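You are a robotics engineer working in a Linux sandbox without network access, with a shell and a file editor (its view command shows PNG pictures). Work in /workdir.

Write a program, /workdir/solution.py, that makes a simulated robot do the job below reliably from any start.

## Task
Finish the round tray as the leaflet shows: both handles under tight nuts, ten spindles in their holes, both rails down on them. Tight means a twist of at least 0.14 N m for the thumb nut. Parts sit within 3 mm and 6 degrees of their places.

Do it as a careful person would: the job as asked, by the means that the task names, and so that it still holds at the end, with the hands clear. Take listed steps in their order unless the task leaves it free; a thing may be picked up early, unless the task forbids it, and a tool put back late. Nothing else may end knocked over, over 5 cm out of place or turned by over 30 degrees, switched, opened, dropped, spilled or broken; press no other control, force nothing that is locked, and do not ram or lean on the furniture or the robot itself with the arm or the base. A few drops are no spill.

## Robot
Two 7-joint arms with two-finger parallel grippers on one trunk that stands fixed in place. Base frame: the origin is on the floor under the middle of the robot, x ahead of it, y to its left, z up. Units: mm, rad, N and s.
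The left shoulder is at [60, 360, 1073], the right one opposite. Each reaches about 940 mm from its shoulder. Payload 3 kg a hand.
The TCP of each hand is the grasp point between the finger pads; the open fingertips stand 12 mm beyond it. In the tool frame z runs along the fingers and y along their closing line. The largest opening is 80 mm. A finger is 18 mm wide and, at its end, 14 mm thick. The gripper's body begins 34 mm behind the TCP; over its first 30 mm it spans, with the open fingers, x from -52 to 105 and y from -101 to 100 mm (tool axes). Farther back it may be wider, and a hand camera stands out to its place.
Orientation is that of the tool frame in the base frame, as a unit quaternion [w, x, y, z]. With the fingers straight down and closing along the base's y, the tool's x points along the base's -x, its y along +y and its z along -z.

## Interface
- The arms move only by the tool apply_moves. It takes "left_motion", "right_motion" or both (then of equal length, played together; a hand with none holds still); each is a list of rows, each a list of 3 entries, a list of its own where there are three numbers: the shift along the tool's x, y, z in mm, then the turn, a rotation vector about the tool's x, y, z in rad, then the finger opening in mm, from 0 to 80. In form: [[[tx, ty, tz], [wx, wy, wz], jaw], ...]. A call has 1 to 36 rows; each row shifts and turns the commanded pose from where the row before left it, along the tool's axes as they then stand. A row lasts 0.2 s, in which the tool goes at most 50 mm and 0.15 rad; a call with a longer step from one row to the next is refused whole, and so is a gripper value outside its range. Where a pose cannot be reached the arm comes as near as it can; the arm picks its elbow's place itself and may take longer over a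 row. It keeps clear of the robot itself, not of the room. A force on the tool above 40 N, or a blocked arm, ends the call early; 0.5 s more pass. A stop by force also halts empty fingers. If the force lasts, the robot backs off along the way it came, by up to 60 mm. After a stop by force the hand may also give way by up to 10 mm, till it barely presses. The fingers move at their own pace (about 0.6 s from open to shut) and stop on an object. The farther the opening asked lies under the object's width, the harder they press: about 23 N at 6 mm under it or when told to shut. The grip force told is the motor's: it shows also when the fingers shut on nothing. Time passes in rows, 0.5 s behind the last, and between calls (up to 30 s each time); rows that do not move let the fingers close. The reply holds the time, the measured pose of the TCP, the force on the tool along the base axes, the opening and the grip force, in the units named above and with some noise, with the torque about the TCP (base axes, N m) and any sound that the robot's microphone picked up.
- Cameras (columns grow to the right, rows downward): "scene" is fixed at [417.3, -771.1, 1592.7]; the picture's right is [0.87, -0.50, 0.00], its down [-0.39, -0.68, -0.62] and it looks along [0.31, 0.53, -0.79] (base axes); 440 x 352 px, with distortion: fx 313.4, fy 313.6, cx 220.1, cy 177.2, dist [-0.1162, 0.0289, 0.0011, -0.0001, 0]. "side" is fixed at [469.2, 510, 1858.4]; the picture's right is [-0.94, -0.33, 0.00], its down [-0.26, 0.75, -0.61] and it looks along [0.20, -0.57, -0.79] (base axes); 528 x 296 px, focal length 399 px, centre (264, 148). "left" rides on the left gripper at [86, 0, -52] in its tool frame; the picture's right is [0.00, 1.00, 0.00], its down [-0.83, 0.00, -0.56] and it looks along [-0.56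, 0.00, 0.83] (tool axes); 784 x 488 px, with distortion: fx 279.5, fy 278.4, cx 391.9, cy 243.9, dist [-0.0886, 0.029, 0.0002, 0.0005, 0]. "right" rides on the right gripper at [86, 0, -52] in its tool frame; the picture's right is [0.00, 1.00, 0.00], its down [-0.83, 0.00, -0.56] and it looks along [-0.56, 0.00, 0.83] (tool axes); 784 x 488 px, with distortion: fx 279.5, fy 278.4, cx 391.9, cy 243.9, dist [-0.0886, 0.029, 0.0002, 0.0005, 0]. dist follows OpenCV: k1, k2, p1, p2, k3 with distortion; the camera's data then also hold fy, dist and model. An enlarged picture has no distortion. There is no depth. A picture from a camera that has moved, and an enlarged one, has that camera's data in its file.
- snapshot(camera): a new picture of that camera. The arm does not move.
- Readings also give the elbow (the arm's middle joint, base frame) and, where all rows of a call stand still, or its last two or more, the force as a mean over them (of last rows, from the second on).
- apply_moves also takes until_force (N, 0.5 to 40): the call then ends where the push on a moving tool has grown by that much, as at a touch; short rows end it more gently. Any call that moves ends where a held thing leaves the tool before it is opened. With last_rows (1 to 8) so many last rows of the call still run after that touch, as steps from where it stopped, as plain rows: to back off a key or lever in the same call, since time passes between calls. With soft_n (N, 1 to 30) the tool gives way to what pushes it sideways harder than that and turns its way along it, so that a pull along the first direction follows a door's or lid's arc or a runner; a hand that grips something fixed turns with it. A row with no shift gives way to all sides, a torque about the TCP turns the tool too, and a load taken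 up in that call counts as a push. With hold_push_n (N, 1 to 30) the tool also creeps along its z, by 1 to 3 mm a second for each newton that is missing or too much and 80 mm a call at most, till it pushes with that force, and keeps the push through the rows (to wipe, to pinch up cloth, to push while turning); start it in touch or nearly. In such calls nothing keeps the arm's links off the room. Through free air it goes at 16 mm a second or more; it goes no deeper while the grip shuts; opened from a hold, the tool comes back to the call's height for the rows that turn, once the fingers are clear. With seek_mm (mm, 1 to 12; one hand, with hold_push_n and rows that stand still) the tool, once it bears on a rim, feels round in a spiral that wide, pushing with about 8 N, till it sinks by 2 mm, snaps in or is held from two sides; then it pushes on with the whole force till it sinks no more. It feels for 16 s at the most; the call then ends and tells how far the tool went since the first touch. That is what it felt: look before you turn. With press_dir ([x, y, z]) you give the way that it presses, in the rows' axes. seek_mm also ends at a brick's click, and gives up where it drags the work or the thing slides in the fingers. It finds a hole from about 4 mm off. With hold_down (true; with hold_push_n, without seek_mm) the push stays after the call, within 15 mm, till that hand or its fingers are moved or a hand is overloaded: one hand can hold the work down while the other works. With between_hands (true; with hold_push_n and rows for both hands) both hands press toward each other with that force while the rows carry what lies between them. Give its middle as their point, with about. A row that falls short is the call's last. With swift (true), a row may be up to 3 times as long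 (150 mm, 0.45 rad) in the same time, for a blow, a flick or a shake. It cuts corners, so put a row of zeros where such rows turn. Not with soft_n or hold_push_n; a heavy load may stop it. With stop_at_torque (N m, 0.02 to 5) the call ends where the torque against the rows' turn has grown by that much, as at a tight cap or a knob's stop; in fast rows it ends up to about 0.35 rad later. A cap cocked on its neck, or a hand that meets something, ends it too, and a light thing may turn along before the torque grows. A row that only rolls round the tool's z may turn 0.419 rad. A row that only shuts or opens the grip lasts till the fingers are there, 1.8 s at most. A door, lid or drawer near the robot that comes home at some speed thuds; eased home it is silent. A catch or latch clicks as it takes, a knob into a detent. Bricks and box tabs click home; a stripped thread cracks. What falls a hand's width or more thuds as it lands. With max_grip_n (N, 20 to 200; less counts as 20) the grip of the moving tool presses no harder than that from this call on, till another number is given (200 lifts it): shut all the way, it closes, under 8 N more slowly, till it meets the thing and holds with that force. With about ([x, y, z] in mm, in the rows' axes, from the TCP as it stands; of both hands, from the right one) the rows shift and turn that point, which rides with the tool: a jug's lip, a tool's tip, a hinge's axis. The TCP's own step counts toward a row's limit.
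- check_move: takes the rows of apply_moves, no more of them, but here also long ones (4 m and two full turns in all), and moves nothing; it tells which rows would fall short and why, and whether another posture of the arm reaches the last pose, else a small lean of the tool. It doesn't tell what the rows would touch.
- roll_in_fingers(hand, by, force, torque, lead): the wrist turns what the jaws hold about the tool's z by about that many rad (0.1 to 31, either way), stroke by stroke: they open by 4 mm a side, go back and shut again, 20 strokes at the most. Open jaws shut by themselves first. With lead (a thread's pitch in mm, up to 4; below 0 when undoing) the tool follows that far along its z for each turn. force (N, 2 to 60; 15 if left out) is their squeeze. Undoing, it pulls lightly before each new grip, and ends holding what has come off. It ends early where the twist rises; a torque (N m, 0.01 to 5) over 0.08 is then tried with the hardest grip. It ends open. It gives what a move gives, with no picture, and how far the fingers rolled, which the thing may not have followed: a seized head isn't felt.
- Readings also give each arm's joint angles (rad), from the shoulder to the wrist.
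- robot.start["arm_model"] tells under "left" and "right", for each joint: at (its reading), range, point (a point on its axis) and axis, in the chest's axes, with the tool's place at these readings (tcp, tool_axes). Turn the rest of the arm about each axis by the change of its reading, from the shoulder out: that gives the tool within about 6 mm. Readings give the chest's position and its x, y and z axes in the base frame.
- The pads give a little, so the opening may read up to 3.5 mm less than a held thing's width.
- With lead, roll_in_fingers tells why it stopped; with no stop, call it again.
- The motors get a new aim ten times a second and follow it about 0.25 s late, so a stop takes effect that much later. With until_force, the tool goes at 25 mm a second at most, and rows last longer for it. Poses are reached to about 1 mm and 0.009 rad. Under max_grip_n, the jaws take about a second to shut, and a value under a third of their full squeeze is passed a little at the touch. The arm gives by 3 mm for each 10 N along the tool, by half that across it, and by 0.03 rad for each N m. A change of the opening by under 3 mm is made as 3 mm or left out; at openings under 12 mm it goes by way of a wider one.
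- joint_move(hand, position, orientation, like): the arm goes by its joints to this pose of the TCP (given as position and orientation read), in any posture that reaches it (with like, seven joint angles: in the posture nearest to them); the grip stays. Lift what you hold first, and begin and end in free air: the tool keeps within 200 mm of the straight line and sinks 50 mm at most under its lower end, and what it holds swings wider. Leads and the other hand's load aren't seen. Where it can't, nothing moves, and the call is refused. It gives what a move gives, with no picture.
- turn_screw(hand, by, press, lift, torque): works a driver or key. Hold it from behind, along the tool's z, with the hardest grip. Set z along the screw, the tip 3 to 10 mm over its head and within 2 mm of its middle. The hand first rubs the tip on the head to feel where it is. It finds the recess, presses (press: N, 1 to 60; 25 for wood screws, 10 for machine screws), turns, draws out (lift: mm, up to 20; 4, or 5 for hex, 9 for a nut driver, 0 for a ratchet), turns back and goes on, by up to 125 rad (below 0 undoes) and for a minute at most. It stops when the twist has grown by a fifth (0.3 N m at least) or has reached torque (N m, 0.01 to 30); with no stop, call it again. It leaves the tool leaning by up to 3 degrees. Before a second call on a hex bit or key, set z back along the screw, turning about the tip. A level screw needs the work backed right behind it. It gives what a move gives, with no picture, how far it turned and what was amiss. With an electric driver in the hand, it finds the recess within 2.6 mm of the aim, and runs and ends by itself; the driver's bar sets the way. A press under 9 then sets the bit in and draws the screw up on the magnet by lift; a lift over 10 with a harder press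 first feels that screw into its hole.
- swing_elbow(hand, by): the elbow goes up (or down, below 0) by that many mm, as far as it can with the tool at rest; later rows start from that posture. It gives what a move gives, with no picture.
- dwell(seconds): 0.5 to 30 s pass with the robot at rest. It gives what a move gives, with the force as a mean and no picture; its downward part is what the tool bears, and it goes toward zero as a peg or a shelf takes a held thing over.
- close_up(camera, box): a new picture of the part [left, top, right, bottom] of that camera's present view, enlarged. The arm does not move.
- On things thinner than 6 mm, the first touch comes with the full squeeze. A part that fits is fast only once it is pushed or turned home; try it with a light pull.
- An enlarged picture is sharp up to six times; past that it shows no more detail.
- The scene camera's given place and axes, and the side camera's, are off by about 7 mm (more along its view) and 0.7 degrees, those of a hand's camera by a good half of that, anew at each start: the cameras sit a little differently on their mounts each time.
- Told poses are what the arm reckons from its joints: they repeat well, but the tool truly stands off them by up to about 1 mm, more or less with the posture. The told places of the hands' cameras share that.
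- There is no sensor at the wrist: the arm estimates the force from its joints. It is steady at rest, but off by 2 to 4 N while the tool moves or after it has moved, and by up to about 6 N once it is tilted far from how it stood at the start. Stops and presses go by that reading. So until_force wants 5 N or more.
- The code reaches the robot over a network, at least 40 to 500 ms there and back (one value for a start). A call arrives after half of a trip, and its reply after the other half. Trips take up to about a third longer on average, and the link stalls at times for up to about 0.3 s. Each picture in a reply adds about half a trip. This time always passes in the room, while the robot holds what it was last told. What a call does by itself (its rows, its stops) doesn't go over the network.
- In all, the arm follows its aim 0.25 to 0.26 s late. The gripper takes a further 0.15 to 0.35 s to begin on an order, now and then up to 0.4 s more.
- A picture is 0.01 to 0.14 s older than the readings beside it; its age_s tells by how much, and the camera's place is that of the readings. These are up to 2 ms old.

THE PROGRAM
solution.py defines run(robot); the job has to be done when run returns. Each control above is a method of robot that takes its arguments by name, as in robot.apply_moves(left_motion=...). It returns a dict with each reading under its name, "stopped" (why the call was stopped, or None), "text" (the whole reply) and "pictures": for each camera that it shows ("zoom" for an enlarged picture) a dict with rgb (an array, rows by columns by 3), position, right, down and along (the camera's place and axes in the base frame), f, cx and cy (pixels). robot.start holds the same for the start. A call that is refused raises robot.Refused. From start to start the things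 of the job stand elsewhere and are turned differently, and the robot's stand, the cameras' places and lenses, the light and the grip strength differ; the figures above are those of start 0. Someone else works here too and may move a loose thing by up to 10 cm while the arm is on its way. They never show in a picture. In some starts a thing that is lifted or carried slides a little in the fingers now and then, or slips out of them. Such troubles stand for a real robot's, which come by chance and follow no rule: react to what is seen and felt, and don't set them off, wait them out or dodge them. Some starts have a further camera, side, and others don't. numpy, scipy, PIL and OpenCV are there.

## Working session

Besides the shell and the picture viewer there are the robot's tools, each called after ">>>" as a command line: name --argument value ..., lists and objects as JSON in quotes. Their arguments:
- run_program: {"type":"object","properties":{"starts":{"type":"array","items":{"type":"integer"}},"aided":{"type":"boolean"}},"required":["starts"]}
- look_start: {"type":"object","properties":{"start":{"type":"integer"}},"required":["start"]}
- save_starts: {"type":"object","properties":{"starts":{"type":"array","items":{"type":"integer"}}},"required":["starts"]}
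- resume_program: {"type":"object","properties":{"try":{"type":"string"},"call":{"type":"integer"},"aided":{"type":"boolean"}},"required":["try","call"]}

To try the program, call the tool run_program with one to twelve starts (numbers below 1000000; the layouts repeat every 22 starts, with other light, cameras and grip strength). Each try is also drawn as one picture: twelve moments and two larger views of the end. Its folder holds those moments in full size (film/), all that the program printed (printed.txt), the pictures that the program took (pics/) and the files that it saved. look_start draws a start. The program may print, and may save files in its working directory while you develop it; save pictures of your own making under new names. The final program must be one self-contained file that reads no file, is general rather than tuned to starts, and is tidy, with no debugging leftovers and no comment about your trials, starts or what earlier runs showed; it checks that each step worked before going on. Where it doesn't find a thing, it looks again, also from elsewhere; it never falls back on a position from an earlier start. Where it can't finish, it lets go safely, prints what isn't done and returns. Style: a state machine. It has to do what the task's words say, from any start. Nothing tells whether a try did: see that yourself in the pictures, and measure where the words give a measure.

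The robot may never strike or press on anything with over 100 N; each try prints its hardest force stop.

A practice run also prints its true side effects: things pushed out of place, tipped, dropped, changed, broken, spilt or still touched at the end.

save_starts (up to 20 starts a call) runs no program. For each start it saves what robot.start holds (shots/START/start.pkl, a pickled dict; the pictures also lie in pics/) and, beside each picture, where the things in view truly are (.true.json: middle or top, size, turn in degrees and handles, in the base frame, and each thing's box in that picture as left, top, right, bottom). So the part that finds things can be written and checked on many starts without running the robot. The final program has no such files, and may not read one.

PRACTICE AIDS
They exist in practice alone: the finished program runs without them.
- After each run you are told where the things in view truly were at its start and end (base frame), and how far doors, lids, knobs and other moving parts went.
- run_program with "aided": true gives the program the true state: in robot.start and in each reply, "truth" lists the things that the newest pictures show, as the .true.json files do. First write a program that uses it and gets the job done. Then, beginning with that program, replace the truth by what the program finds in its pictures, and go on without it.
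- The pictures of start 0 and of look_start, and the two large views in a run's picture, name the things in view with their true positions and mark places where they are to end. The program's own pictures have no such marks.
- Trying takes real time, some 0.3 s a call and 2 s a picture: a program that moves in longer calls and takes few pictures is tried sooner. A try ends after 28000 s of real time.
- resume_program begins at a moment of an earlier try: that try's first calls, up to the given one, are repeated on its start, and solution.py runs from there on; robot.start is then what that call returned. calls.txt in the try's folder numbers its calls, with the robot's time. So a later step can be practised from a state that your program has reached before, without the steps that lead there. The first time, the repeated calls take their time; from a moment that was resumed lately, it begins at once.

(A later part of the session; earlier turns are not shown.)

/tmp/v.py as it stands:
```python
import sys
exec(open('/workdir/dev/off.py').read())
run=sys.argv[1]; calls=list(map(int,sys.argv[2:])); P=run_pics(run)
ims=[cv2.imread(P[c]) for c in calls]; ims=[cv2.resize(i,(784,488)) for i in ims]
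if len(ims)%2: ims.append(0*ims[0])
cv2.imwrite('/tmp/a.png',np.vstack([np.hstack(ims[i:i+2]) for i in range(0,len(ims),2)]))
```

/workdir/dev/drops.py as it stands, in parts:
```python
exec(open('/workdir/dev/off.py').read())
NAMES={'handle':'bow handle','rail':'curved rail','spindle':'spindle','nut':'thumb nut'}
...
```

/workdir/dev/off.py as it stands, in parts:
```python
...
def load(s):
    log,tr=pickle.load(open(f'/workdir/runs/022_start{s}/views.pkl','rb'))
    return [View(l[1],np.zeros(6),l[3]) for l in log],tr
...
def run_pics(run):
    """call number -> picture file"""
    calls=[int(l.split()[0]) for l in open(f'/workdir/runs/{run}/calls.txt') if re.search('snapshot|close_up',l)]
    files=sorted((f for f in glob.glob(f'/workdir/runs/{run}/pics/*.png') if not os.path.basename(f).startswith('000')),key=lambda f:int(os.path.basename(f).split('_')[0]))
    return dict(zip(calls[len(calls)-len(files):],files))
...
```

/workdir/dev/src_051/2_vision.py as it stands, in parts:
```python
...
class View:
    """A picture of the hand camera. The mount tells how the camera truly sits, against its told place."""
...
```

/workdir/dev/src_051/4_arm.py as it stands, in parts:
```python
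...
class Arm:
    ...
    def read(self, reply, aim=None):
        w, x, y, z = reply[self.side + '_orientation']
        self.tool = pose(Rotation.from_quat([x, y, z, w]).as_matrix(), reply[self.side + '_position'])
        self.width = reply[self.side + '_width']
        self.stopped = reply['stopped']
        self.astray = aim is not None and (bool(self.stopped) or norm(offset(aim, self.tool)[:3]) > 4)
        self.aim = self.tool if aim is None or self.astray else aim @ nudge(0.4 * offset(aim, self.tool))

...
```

View /tmp/a.png

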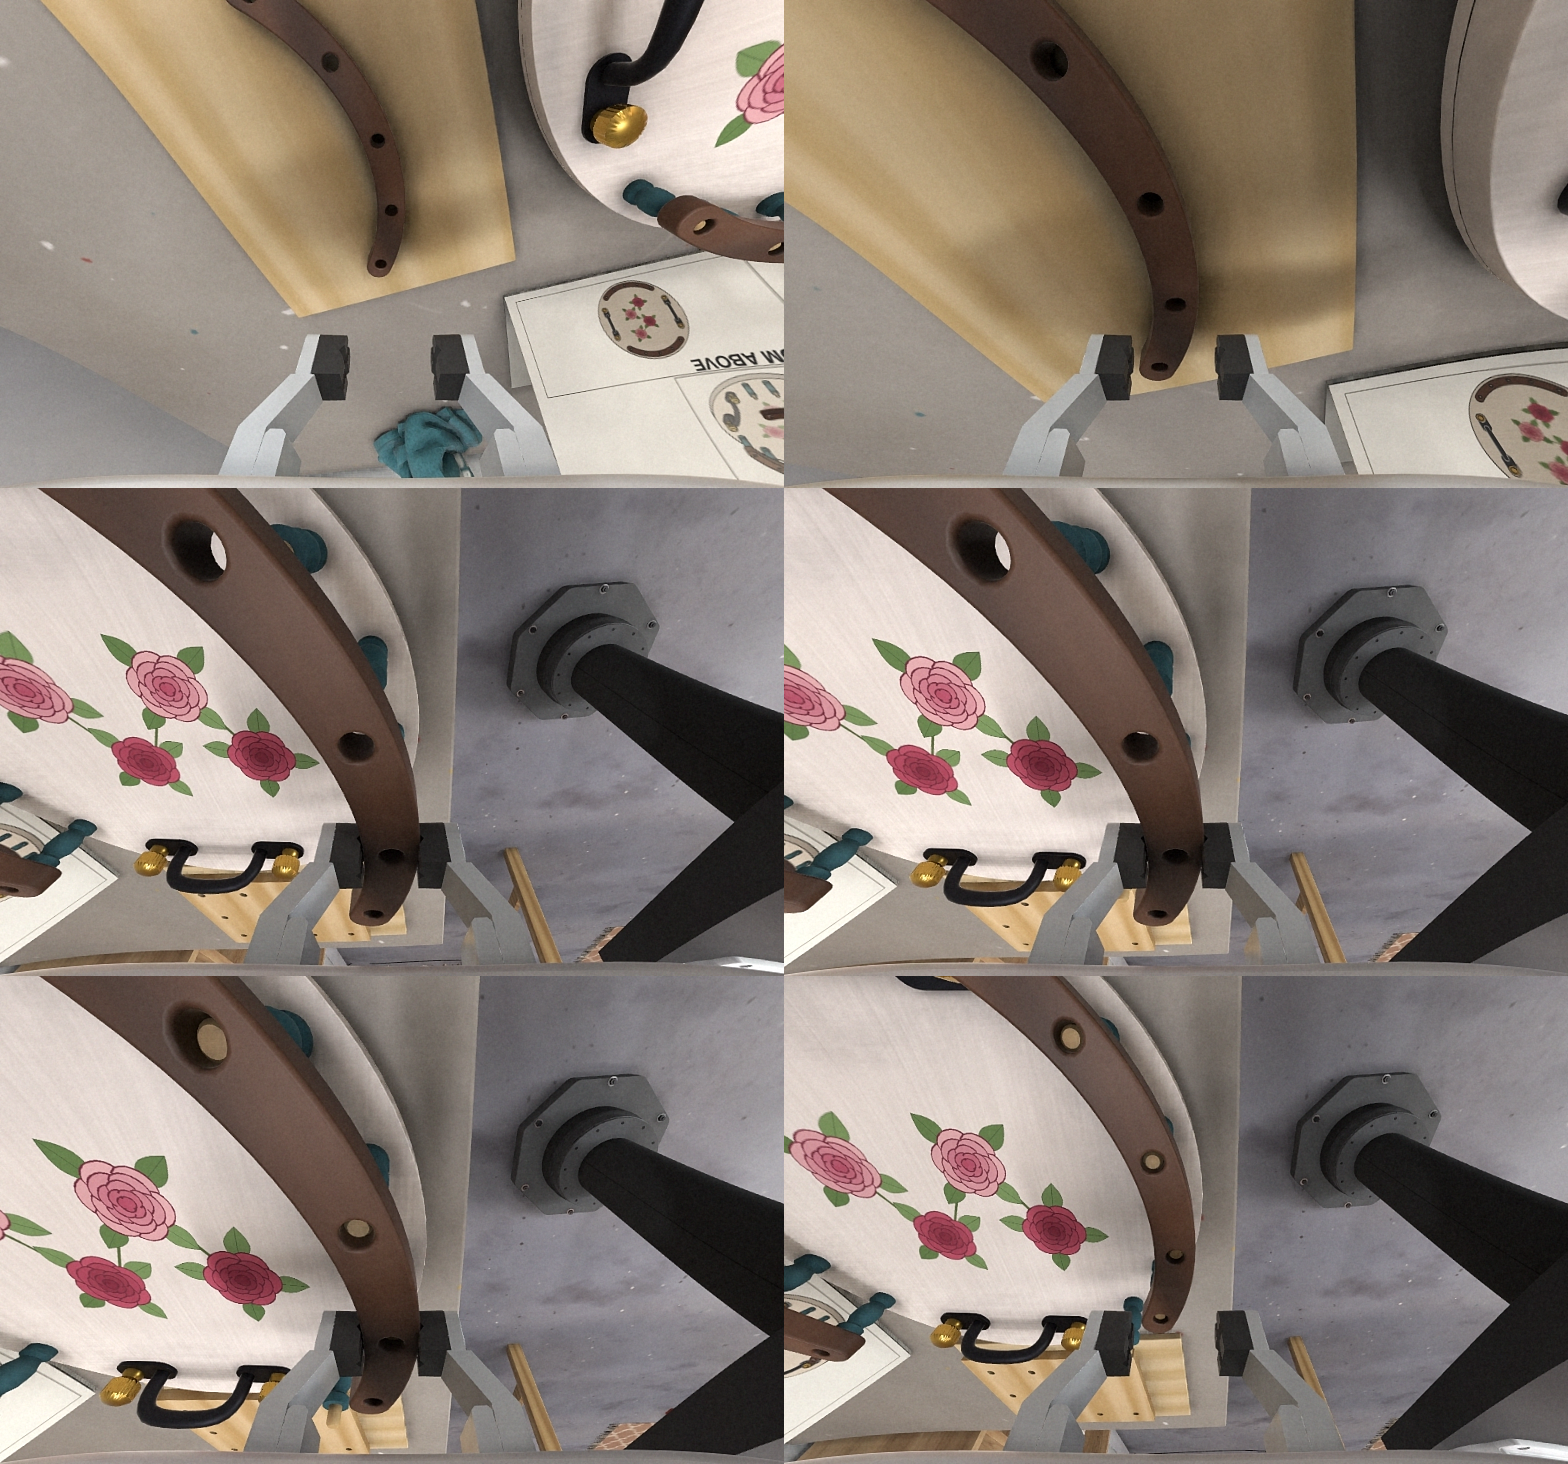

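View /workdir/runs/053_start69/film.png

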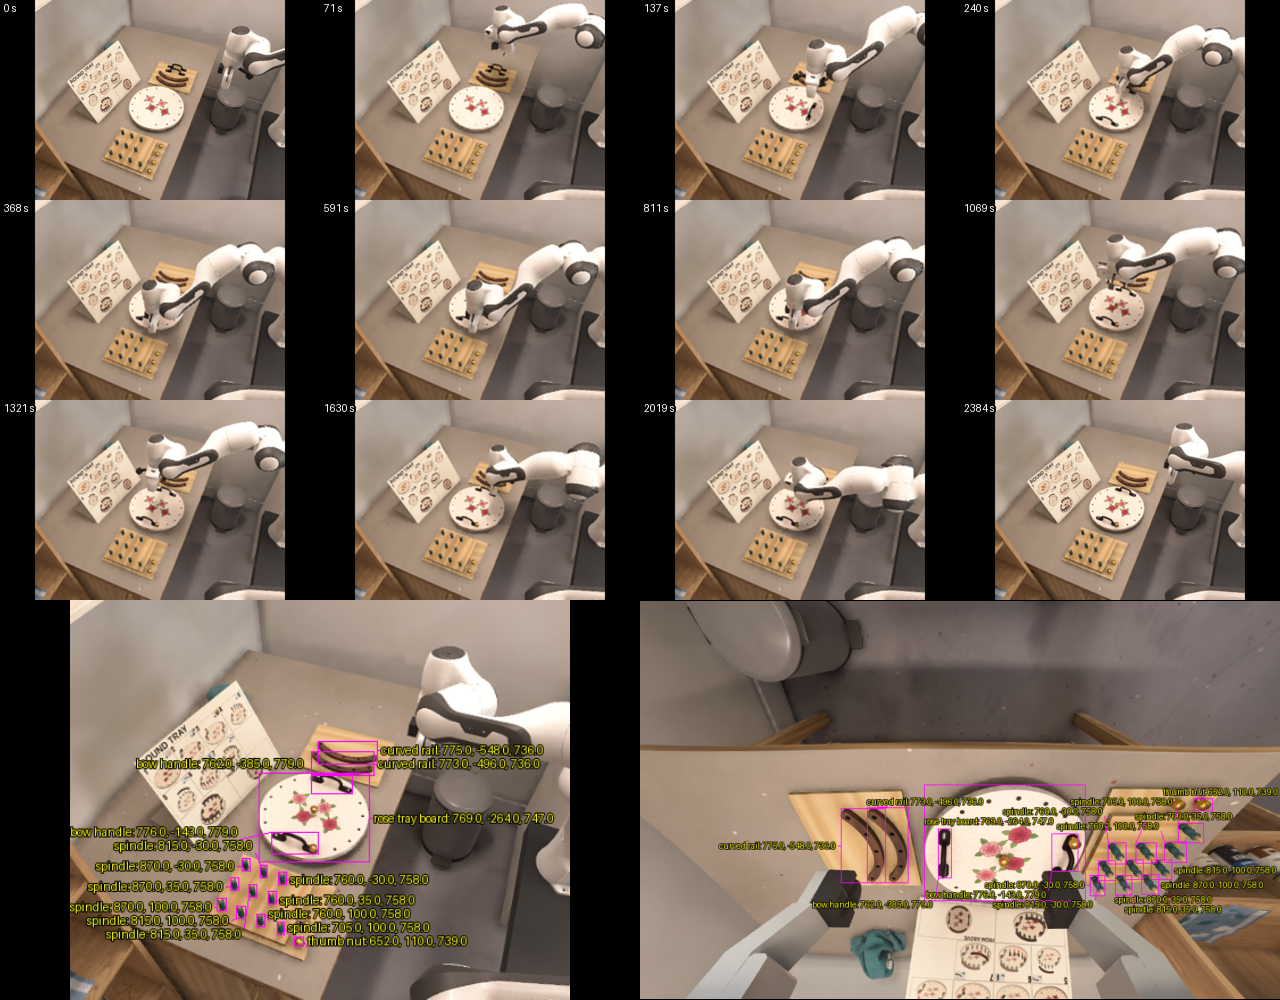

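```bash
cd /workdir && cat > /tmp/cs.py <<'E'
# contact sheet: python3 /tmp/cs.py RUN from to [step]  (wide snapshots only unless z)
import sys
exec(open('/workdir/dev/off.py').read())
run=sys.argv[1]; a,b=int(sys.argv[2]),int(sys.argv[3]); st=int(sys.argv[4]) if len(sys.argv)>4 else 1; P=run_pics(run)
cs=[c for c in sorted(P) if a<=c<=b and 'zoom' not in P[c]][::st][:48]
n=6 if len(cs)>16 else 4
w=1560//n; h=w*488//784
ims=[]
for c in cs:
    i=cv2.resize(cv2.imread(P[c]),(w,h),interpolation=cv2.INTER_AREA); cv2.putText(i,str(c),(3,16),0,0.55,(0,0,255),2); ims.append(i)
while len(ims)%n: ims.append(0*ims[0])
cv2.imwrite('/tmp/a.png',np.vstack([np.hstack(ims[i:i+n]) for i in range(0,len(ims),n)]))
E
cat > /tmp/tr.py <<'E'
# camera track: python3 /tmp/tr.py RUN from to
import sys
exec(open('/workdir/dev/off.py').read())
run=sys.argv[1]; a,b=int(sys.argv[2]),int(sys.argv[3]); P=run_pics(run); out=[]
for c in sorted(P):
    if a<=c<=b and 'zoom' not in P[c]:
        p=json.load(open(P[c][:-4]+'.json')); p['rgb']=np.zeros((2,2,3)); t=View(p,np.zeros(6),80).tool[:3,3]
        s='%.0f,%.0f,%.0f'%tuple(t)
        if not out or out[-1][1]!=s: out.append((c,s))
print(' '.join(f'{c}:{s}' for c,s in out))
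E
python3 /tmp/tr.py 053_start69 0 330; grep -n roll runs/053_start69/calls.txt | head -20 | tr '\n' ';'
```

```text
3:620,-430,1052 5:619,-170,1053 7:761,-272,957 9:762,-272,957 11:761,-272,957 13:762,-272,957 15:721,-313,907 17:741,-272,907 19:721,-232,907 21:699,14,951 23:700,14,951 25:700,15,951 29:751,-566,949 31:750,-566,949 33:750,-565,949 37:775,-603,868 39:775,-603,785 42:775,-604,951 44:776,-603,950 46:775,-604,951 48:775,-603,951 50:734,-626,876 52:735,-621,802 65:670,-261,951 67:669,-261,951 69:670,-260,951 73:774,-500,950 79:773,-501,951 82:774,-500,950 85:675,-259,868 87:676,-259,817 94:776,-144,830 96:776,-145,814 100:777,-145,788 105:776,-145,833 108:775,-648,870 110:776,-648,786 117:763,-388,821 119:763,-387,814 123:763,-387,788 128:762,-387,833 131:650,-39,868 133:650,-40,777 140:719,-140,834 143:720,-140,803 147:720,-141,833 150:720,-141,803 155:721,-140,791 159:720,-141,802 163:720,-141,791 167:718,-142,803 171:720,-141,791 175:720,-141,803 180:719,-141,791 184:720,-142,803 189:721,-140,791 193:720,-141,802 197:721,-142,791 202:720,-141,833 205:719,-140,803 209:721,-141,791 213:719,-141,803 218:720,-141,791 222:719,-141,803 227:720,-141,791 231:719,-141,803 235:718,-141,791 239:719,-141,803 244:719,-140,791 248:719,-141,802 253:720,-142,791 258:719,-141,833 261:719,-141,803 266:720,-141,791 270:719,-141,803 274:719,-141,791 278:719,-141,803 282:722,-141,791 286:720,-141,802 290:719,-141,791 294:720,-141,803 298:720,-140,791 302:720,-141,803 307:721,-142,791 317:648,-40,949 319:649,-39,949 321:649,-40,949 323:649,-40,950 325:653,-40,949 328:653,-39,949
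646:646 919.1 s roll_in_fingers;649:649 930.3 s roll_in_fingers;652:652 941.3 s roll_in_fingers;655:655 957.0 s roll_in_fingers;
```

```bash
cd /workdir && python3 /tmp/v.py 053_start69 133 140 143 144 155 156; ls runs/053_start69/pics | sed -n 1,10p
```

```text
000_left.json
000_left.png
000_right.json
000_right.png
000_scene.json
000_scene.png
000_side.json
000_side.png
003_right.json
003_right.png
```

View /tmp/a.png

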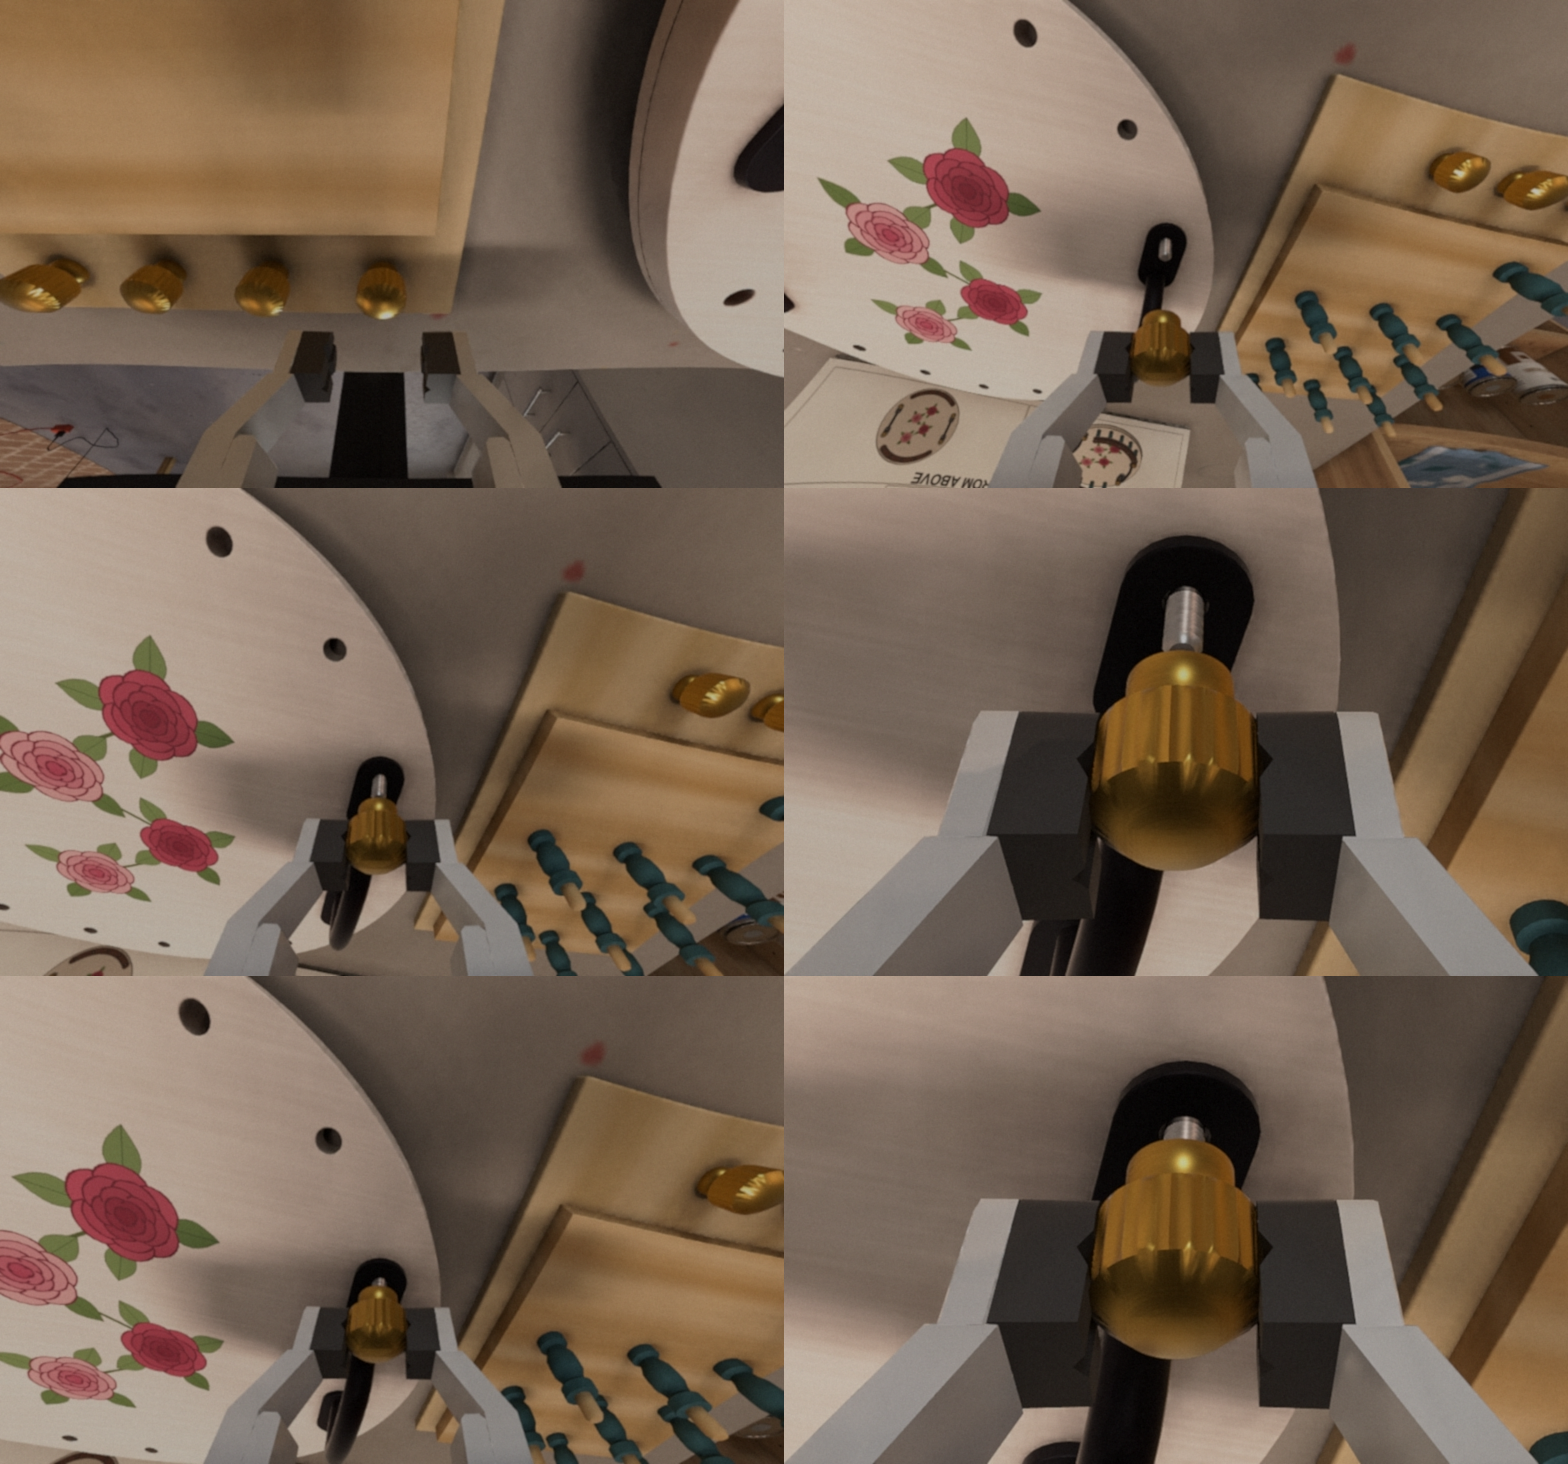

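```bash
cd /workdir && python3 /tmp/tr.py 053_start72 700 1300 | cut -c1-6000
```

```text
706:602,-188,862 709:602,-187,812 714:602,-187,789 720:602,-186,833 723:594,100,866 725:596,100,799 732:587,-236,863 735:588,-235,811 740:588,-235,789 746:588,-235,834 749:650,-29,867 751:651,-28,800 758:590,-284,863 761:591,-284,811 766:592,-284,789 772:591,-284,833 775:706,36,870 777:706,36,800 786:612,-330,866 789:612,-331,812 794:613,-331,789 800:612,-331,834 803:771,-536,867 805:771,-535,774 812:589,-235,840 814:589,-236,831 818:589,-236,809 823:589,-236,854 826:731,-250,950 828:731,-250,949 832:731,-250,948 834:730,-251,950 836:730,-250,949 838:731,-251,950 840:730,-250,949 842:730,-251,949 844:730,-250,949 846:730,-251,950 848:730,-251,949 850:823,-266,949 853:824,-266,949 856:824,-266,950 859:824,-266,949 862:624,-194,949 865:624,-193,950 868:624,-193,949 874:593,-287,949 877:592,-287,950 880:593,-286,949 883:592,-286,949 886:595,-289,866 888:595,-290,820 895:603,-188,862 898:603,-187,811 903:602,-188,789 909:602,-188,834 912:628,-191,868 914:628,-191,806 928:731,-250,949 930:731,-250,950 934:731,-251,949 936:824,-270,949 939:825,-270,949 942:825,-270,950 945:825,-270,949 948:729,-250,949 951:730,-251,949 957:730,-250,949 961:718,-251,869 963:718,-251,807 970:584,-289,864 973:584,-288,812 978:584,-289,790 984:583,-289,834 987:676,19,950 989:676,19,951 991:676,20,950 993:677,20,950 995:668,-147,949 998:669,-146,950 1001:669,-147,949 1004:669,-146,950 1007:801,-152,949 1010:801,-153,950 1013:801,-152,950 1016:801,-153,950 1019:726,-561,949 1021:726,-560,949 1025:726,-561,950 1027:732,-391,948 1030:732,-392,949 1033:733,-391,949 1039:754,-378,948 1042:754,-378,949 1045:755,-379,949 1048:754,-378,949 1051:706,-379,949 1054:707,-379,949 1063:682,-364,949 1069:682,-364,950 1072:682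,-365,948 1075:747,-260,948 1077:747,-260,949 1079:746,-260,949 1083:823,-263,949 1086:824,-262,949 1089:824,-263,949 1095:746,-110,950 1099:746,-110,949 1103:824,-267,949 1106:825,-266,949 1109:824,-267,950 1112:824,-267,949 1115:746,-410,950 1117:746,-410,949 1119:746,-410,950 1121:746,-410,949 1123:686,-760,949 1127:687,-760,949 1129:686,-760,949 1131:605,140,950 1133:606,139,951 1135:606,140,950 1139:696,-93,949 1142:696,-92,949 1145:696,-93,949 1151:744,-129,866 1153:744,-130,816 1165:630,-316,949 1167:630,-315,949 1169:630,-316,950 1171:630,-316,949 1173:676,20,949 1181:701,-218,950 1187:701,-217,950 1190:702,-217,949 1193:669,-192,949 1196:670,-191,949 1199:670,-192,950 1202:669,-191,949 1205:727,-560,948 1207:727,-560,949 1209:726,-560,949 1213:662,-443,949 1216:663,-442,949 1222:662,-443,950 1225:746,-260,949 1227:746,-261,949 1229:747,-261,949 1231:746,-261,949 1233:746,-110,949 1235:746,-110,950 1237:746,-111,949 1239:746,-111,950 1241:756,-319,950 1244:757,-318,949 1247:757,-319,950 1250:756,-319,949 1253:638,-176,950 1256:639,-177,950 1259:638,-176,950 1262:638,-175,950 1265:723,-237,949 1268:723,-236,949 1271:724,-237,949 1274:724,-236,950 1277:746,-410,950 1279:746,-411,949 1281:746,-410,949 1283:746,-410,950 1285:686,-760,950 1287:687,-760,949 1289:686,-760,950 1293:604,139,950 1295:605,140,950 1297:606,140,950 1299:606,140,949
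```

View /workdir/runs/053_start72/film.png

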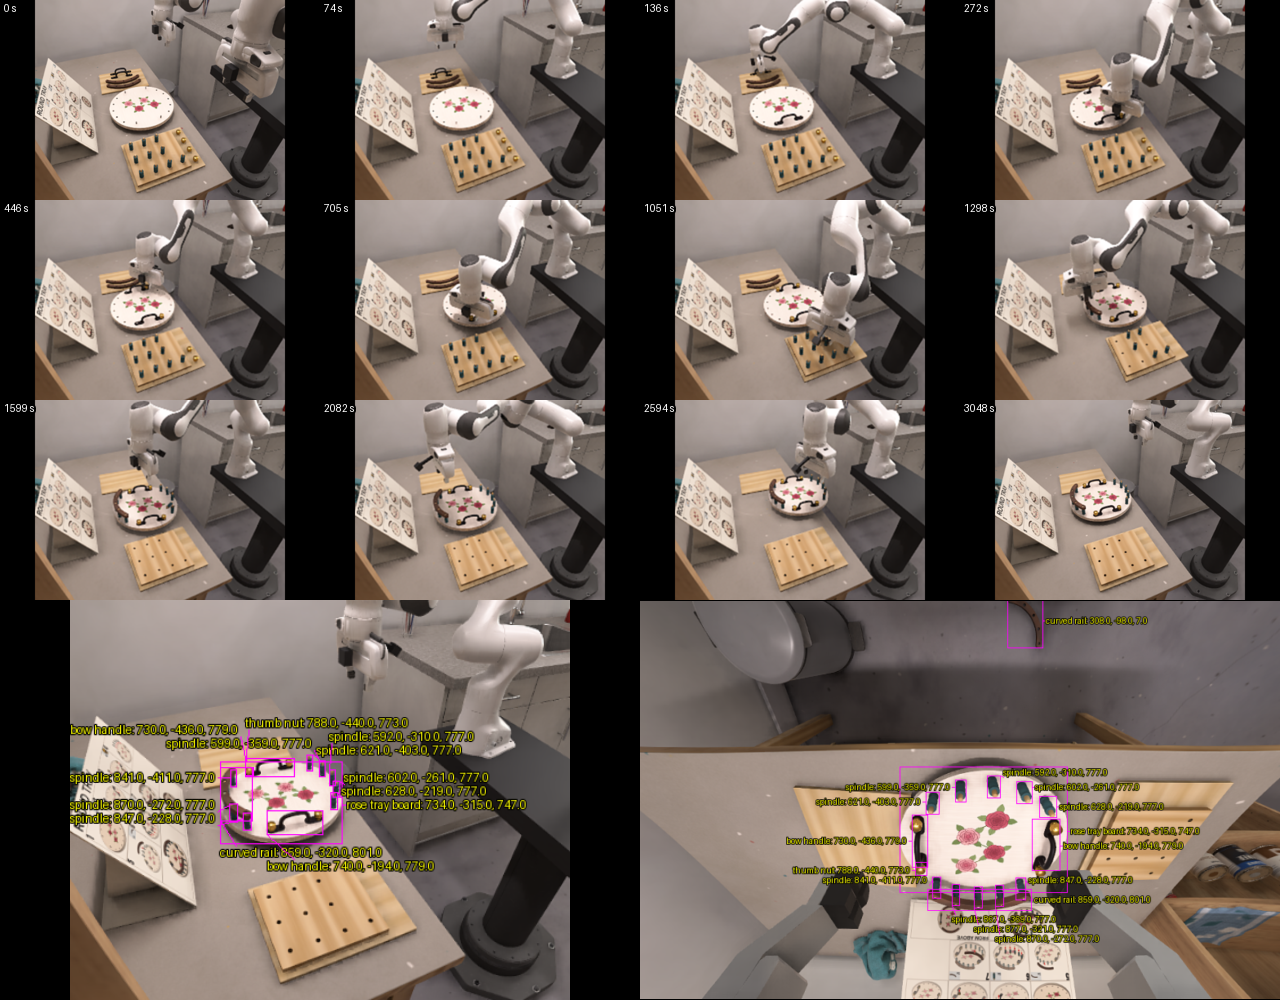

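```bash
cd /workdir && python3 /tmp/v.py 053_start72 812 814 818 823 826 830; sed -n 803,826p runs/053_start72/calls.txt | tr '\n' ';'
```

```text
803 1554.4 s snapshot;804 1559.5 s apply_moves;805 1559.6 s snapshot;806 1560.7 s apply_moves;807 1562.8 s apply_moves;808 1564.2 s apply_moves;809 1565.8 s apply_moves;810 1567.6 s apply_moves;811 1571.5 s apply_moves;812 1571.6 s snapshot;813 1573.5 s apply_moves;814 1573.7 s snapshot;815 1575.6 s apply_moves;816 1578.2 s apply_moves;817 1579.5 s apply_moves;818 1579.6 s snapshot;819 1580.8 s apply_moves;820 1582.2 s apply_moves;821 1583.6 s apply_moves;822 1585.2 s apply_moves;823 1585.4 s snapshot;824 1586.6 s apply_moves;825 1590.8 s apply_moves;826 1590.9 s snapshot;
```

View /tmp/a.png

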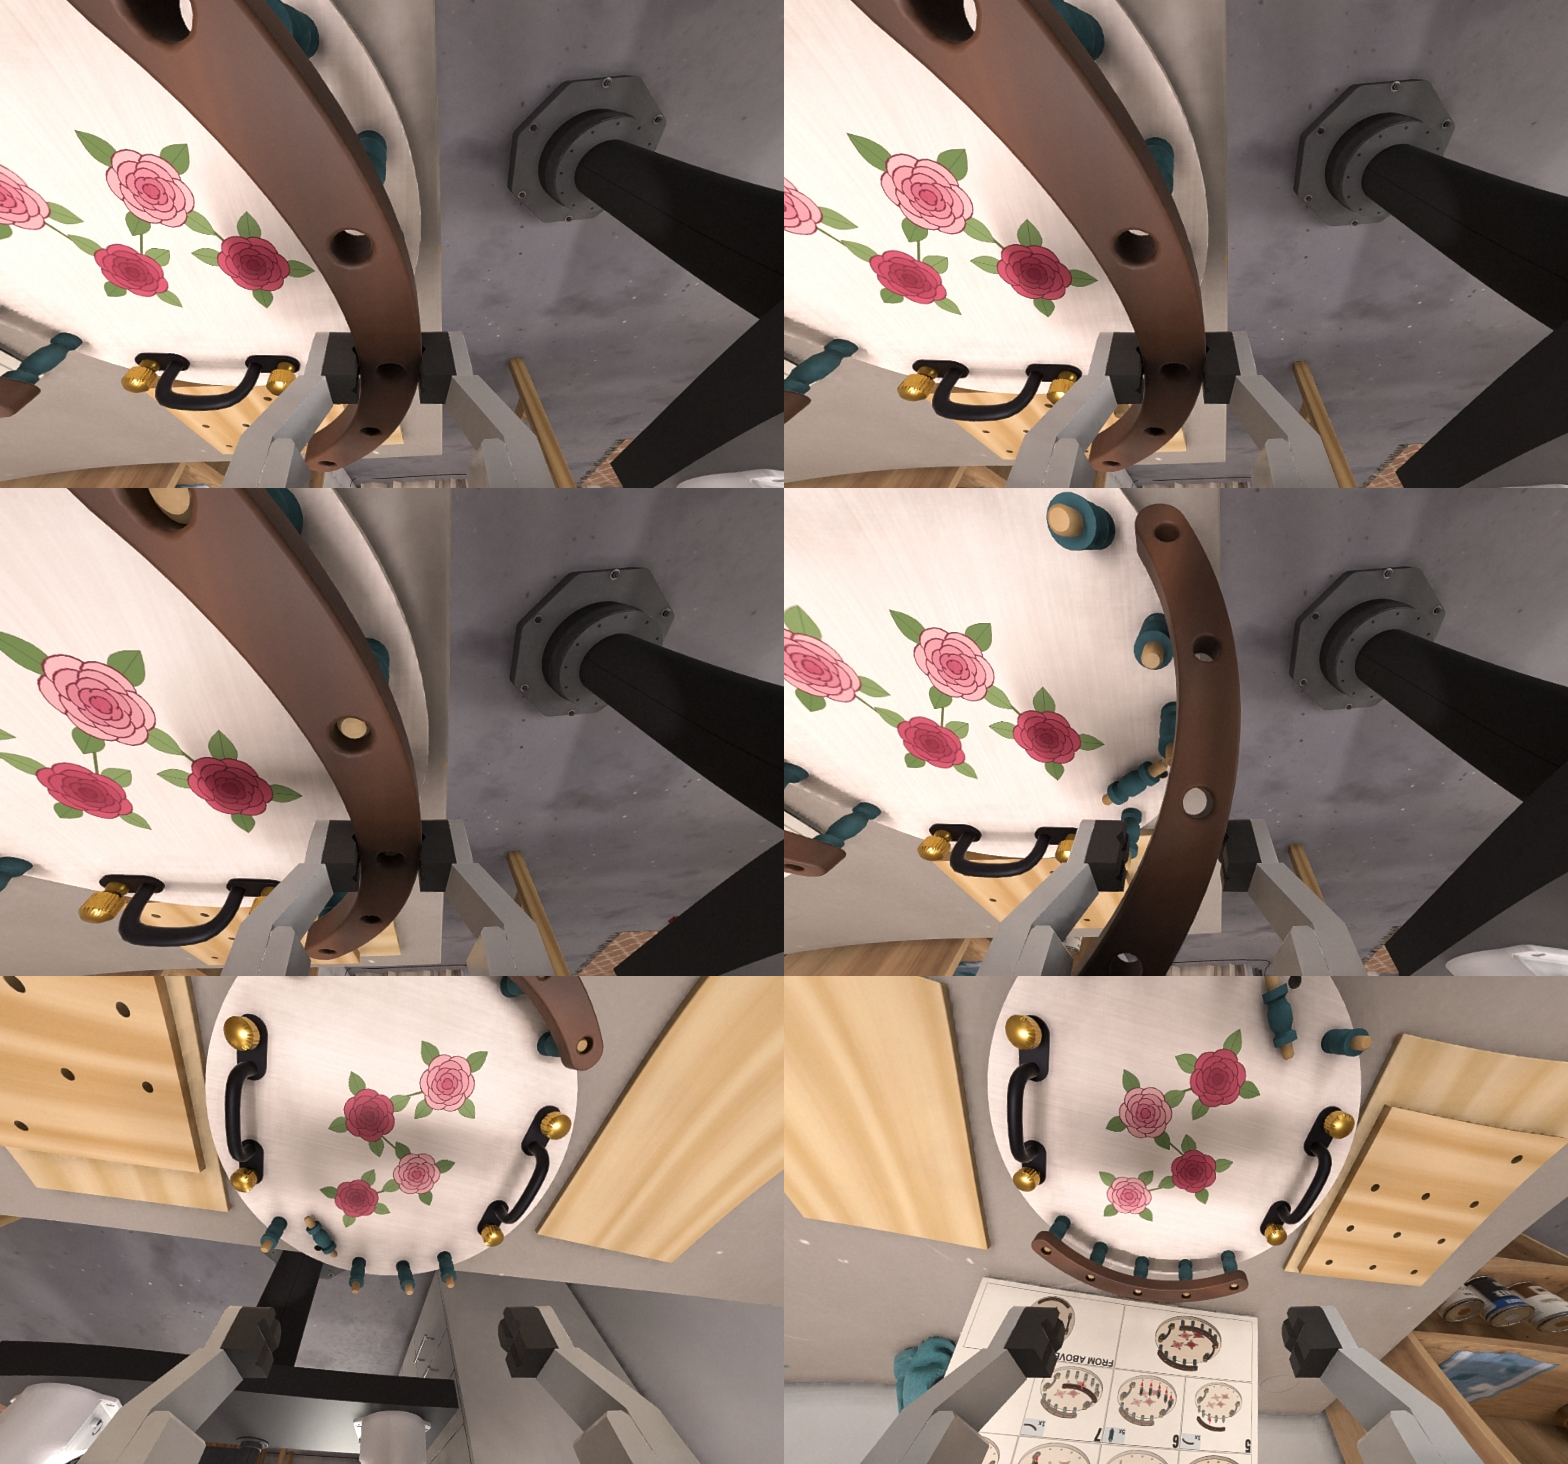

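```bash
cd /workdir; python3 /tmp/tr.py 053_start74 560 1000 | cut -c1-5000; echo; python3 /tmp/tr.py 053_start76 470 900 | cut -c1-5000
```

```text
563:816,-342,789 569:815,-341,833 572:764,31,868 574:764,31,800 581:829,-294,862 584:830,-296,812 589:829,-295,789 595:829,-295,833 598:707,94,867 600:708,93,800 607:824,-246,863 610:825,-245,812 615:825,-245,789 621:825,-245,833 624:767,-32,865 626:767,-34,800 633:804,-200,863 636:805,-201,811 641:804,-200,788 647:804,-200,833 650:802,-486,866 652:803,-486,775 659:824,-319,837 661:823,-319,832 665:824,-319,810 670:824,-319,855 673:675,-403,867 675:675,-403,816 686:764,-280,949 690:764,-280,950 694:652,91,867 696:652,91,800 703:655,-181,855 706:655,-182,811 711:655,-181,789 717:655,-181,834 720:712,-36,866 722:712,-36,800 729:627,-222,862 732:627,-222,811 737:627,-222,788 743:627,-222,833 746:596,89,865 748:597,89,799 755:617,-271,862 758:617,-270,811 763:617,-270,789 769:616,-270,834 772:656,-37,867 774:656,-38,800 781:622,-319,862 784:622,-319,811 789:622,-319,789 795:622,-319,834 798:709,29,868 800:709,29,800 809:644,-364,866 812:644,-364,813 817:644,-364,788 823:644,-364,833 826:778,-535,867 828:778,-535,773 835:615,-271,838 837:616,-271,832 841:616,-271,810 846:616,-271,855 849:759,-278,949 853:759,-278,950 857:759,-279,949 861:759,-278,950 863:759,-279,949 867:758,-279,949 869:759,-279,949 873:591,-268,949 876:590,-267,949 879:590,-268,949 882:591,-268,950 885:560,-329,949 888:560,-330,949 894:560,-329,950 897:648,-300,867 899:648,-299,805 913:777,-588,949 919:778,-588,949 921:759,-279,949 929:543,-333,867 931:543,-333,767 945:759,-280,949 947:759,-279,949 949:759,-280,950 951:759,-280,949 953:758,-280,949 956:759,-280,950 959:759,-280,949 967:591,-271,950 971:592,-271,949 975:591,-270,949 978:590,-270,949 981:591,-271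,949 984:590,-271,949 987:577,-269,869 989:578,-269,795 998:590,-270,951 1000:591,-270,950

470:757,-358,803 474:756,-357,790 478:757,-357,802 483:757,-356,790 487:757,-357,802 492:758,-357,785 498:758,-357,830 500:759,-358,822 503:759,-358,786 506:758,-357,785 509:757,-359,784 515:755,-361,784 518:754,-362,783 521:753,-362,783 524:753,-363,782 528:752,-363,822 531:752,-364,782 534:752,-365,781 537:751,-365,782 540:751,-366,781 543:751,-365,781 552:753,-365,780 559:752,-365,780 561:753,-366,780 565:751,-364,820 569:759,36,867 571:759,36,799 581:800,-329,856 584:801,-330,812 588:801,-331,798 592:801,-330,811 597:800,-331,788 603:800,-330,832 606:693,44,948 610:694,44,949 612:692,43,949 615:763,105,868 617:763,104,799 627:702,65,948 629:703,66,948 631:702,65,948 635:680,97,948 644:680,97,949 647:764,38,866 649:763,38,798 656:821,-286,860 659:821,-286,811 664:822,-286,788 670:821,-286,833 673:708,102,868 675:708,102,799 682:826,-237,862 685:827,-236,811 690:826,-237,788 696:827,-237,832 699:763,-27,866 701:763,-27,799 708:814,-189,864 711:814,-188,811 716:814,-188,788 722:814,-188,832 725:652,102,866 727:652,103,799 734:786,-147,863 737:787,-146,811 742:786,-147,788 748:786,-146,833 751:780,-478,867 753:781,-478,774 760:826,-262,838 762:826,-261,833 766:826,-262,811 771:826,-261,856 774:673,-126,867 776:674,-126,816 787:757,-248,948 789:757,-248,949 791:757,-247,948 793:756,-247,949 796:708,-28,865 798:709,-27,799 805:636,-152,855 808:636,-151,811 813:636,-151,788 819:636,-151,832 822:598,102,866 824:598,103,799 831:611,-194,864 834:611,-193,812 839:610,-193,788 845:610,-194,833 848:654,-27,866 850:653,-26,799 860:653,-27,949 862:653,-26,949 864:653,-27,949 868:654,-27,865 870:653,-28,799 877:600,-242,862 880:601,-243,812 885:600,-243,788 891:600,-243,834 894:709,38,870 896:709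,38,799
```

```bash
cd /workdir && python3 /tmp/v.py 053_start74 837 841 846 849 853 857
```

```text
(no output)
```

View /tmp/a.png

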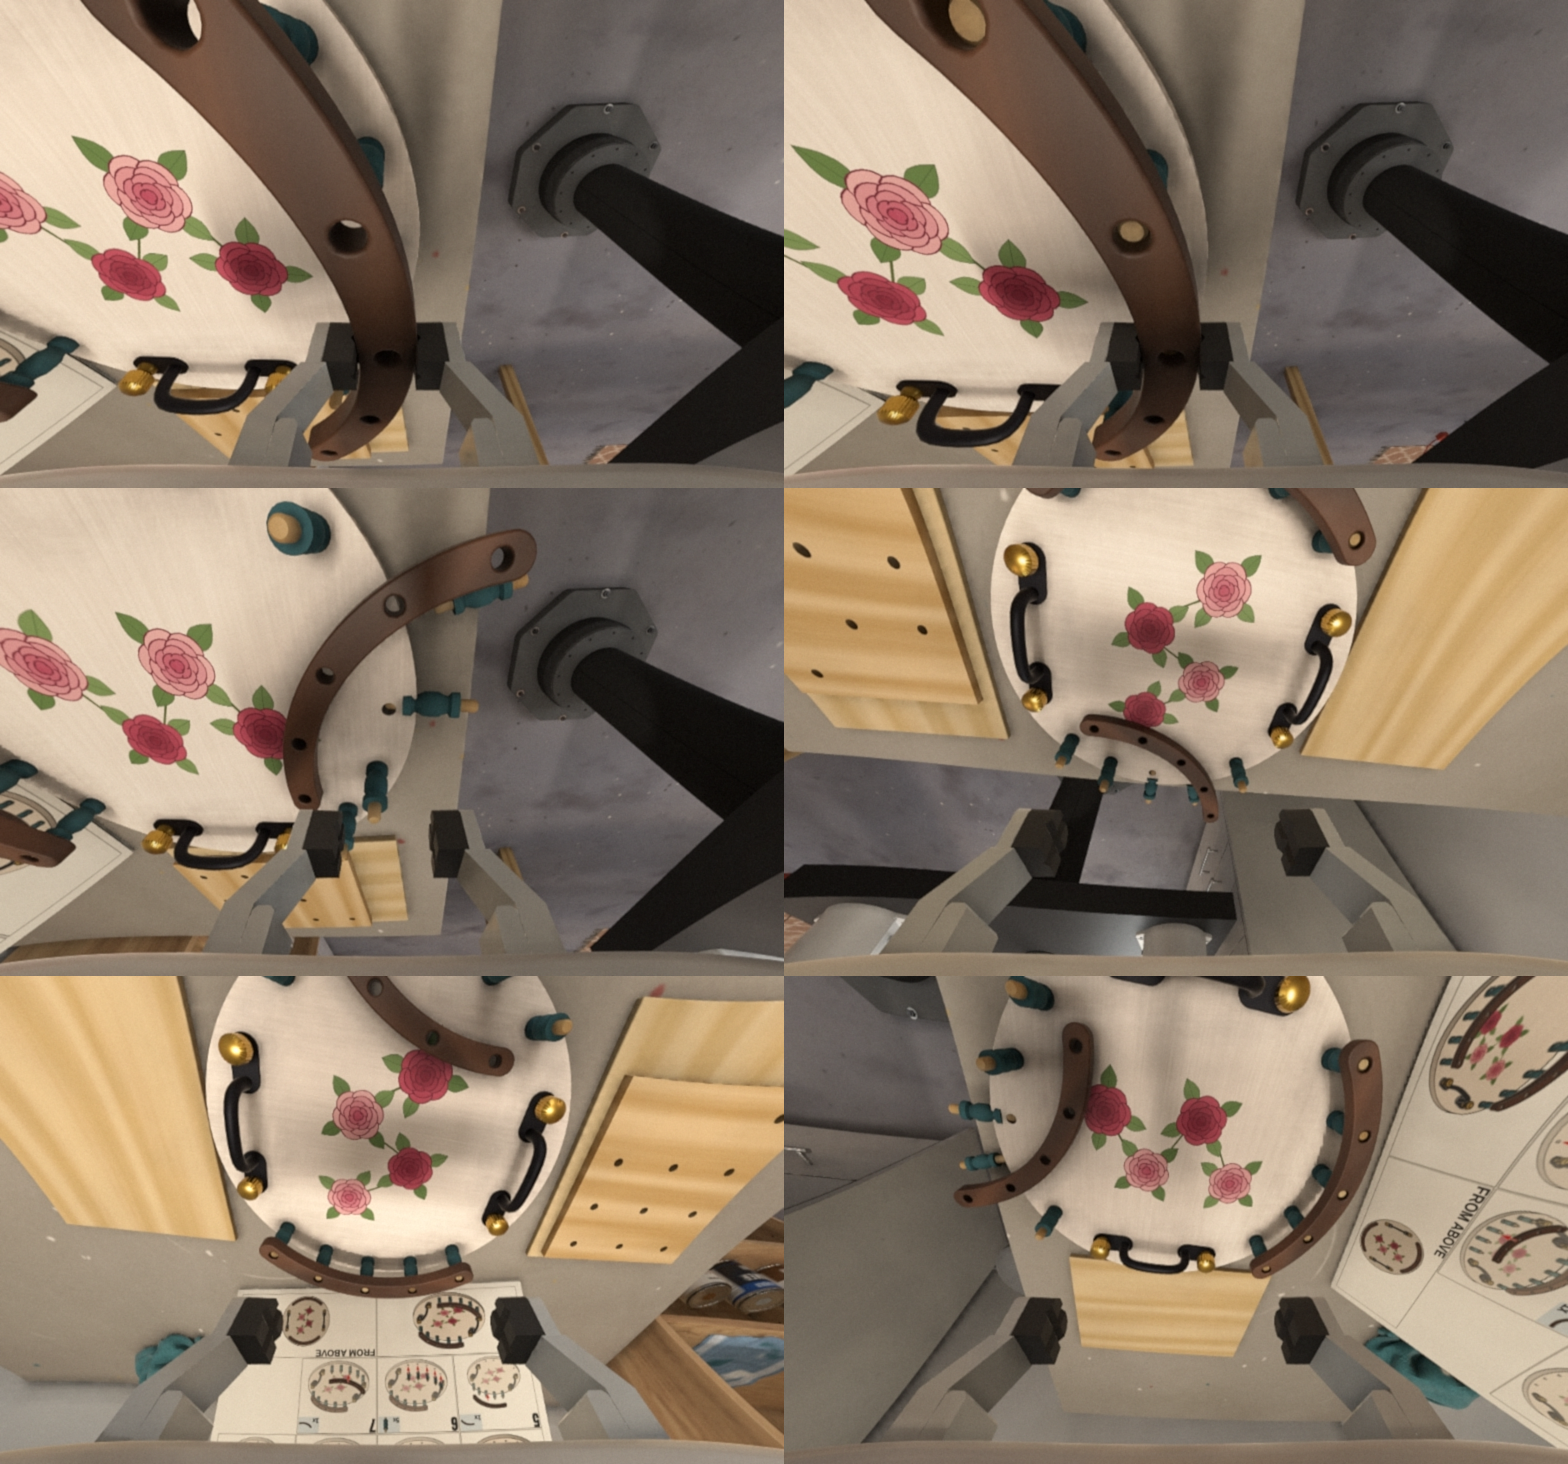

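```bash
cd /workdir && ls runs | sed 's/_start.*//' | uniq -c | tr '\n' ';'; echo; ls -la /tmp/x*.py /tmp/*.sh dev/*.py dev/*.sh 2>/dev/null | awk '{print $5,$6,$7,$8,$9}'; ls dev
```

```text
      1 003;      1 004;      1 005;      1 006;      1 007;      1 008;      1 009;      1 010;      1 011;      1 012;      1 013;      1 014;      1 015;      1 016;      1 017;      1 018;      1 019;      1 020;      1 021;     12 022;      1 023;      2 024;      2 025;      1 026;      1 027;      1 028;      6 029;      1 030;      1 031;      1 032;      2 033;      8 034;      6 035;      4 036;      8 037;     10 038;      8 039;      8 040;      4 041;     10 042;      8 043;      1 044;      8 045;      1 046;      1 047;      8 048;      1 049;      8 050;     12 051;      1 052;     12 053;
417 Jan 1 00:39 /tmp/m.sh
317 Jan 1 21:12 /tmp/nl.sh
432 Jan 1 23:40 /tmp/sp.sh
457 Jan 1 00:41 /tmp/x1.py
489 Jan 1 19:43 /tmp/x10.py
1546 Jan 1 20:40 /tmp/x11.py
209 Jan 1 21:13 /tmp/x12.py
1190 Jan 1 21:44 /tmp/x13.py
1553 Jan 1 02:58 /tmp/x2.py
2080 Jan 1 03:34 /tmp/x3.py
4666 Jan 1 06:53 /tmp/x4.py
3915 Jan 1 07:18 /tmp/x5.py
2392 Jan 1 11:45 /tmp/x6.py
2544 Jan 1 16:11 /tmp/x7.py
3007 Jan 1 16:46 /tmp/x8.py
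3205 Jan 1 18:42 /tmp/x9.py
3656 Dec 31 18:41 dev/base.py
562 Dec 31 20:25 dev/build.py
749 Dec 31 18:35 dev/cam.py
5578 Jan 1 19:43 dev/debug.py
908 Jan 1 10:06 dev/drops.py
392 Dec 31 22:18 dev/ed.py
488 Jan 1 14:19 dev/ev.sh
4500 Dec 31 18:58 dev/exp.py
2797 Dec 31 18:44 dev/geo1.py
4431 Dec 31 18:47 dev/geo2.py
395 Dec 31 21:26 dev/lg.sh
1330 Jan 1 11:45 dev/lint.py
1930 Jan 1 10:06 dev/off.py
486 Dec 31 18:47 dev/ovs.py
878 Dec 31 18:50 dev/p1.py
2785 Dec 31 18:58 dev/p2.py
1730 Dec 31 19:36 dev/p3.py
1901 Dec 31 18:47 dev/shapes.py
685 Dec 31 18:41 dev/sheet.py
320 Jan 1 01:39 dev/st.sh
9932 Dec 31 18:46 dev/vis.py
base.py
build.py
cam.py
debug.py
drops.py
ed.py
ev.sh
exp.py
geo1.py
geo2.py
lg.sh
lint.py
off.py
ovs.py
p1.py
p2.py
p3.py
shapes.py
sheet.py
src
src_037
src_040
src_042pre
src_045
src_051
st.sh
tmp
vis.py
```

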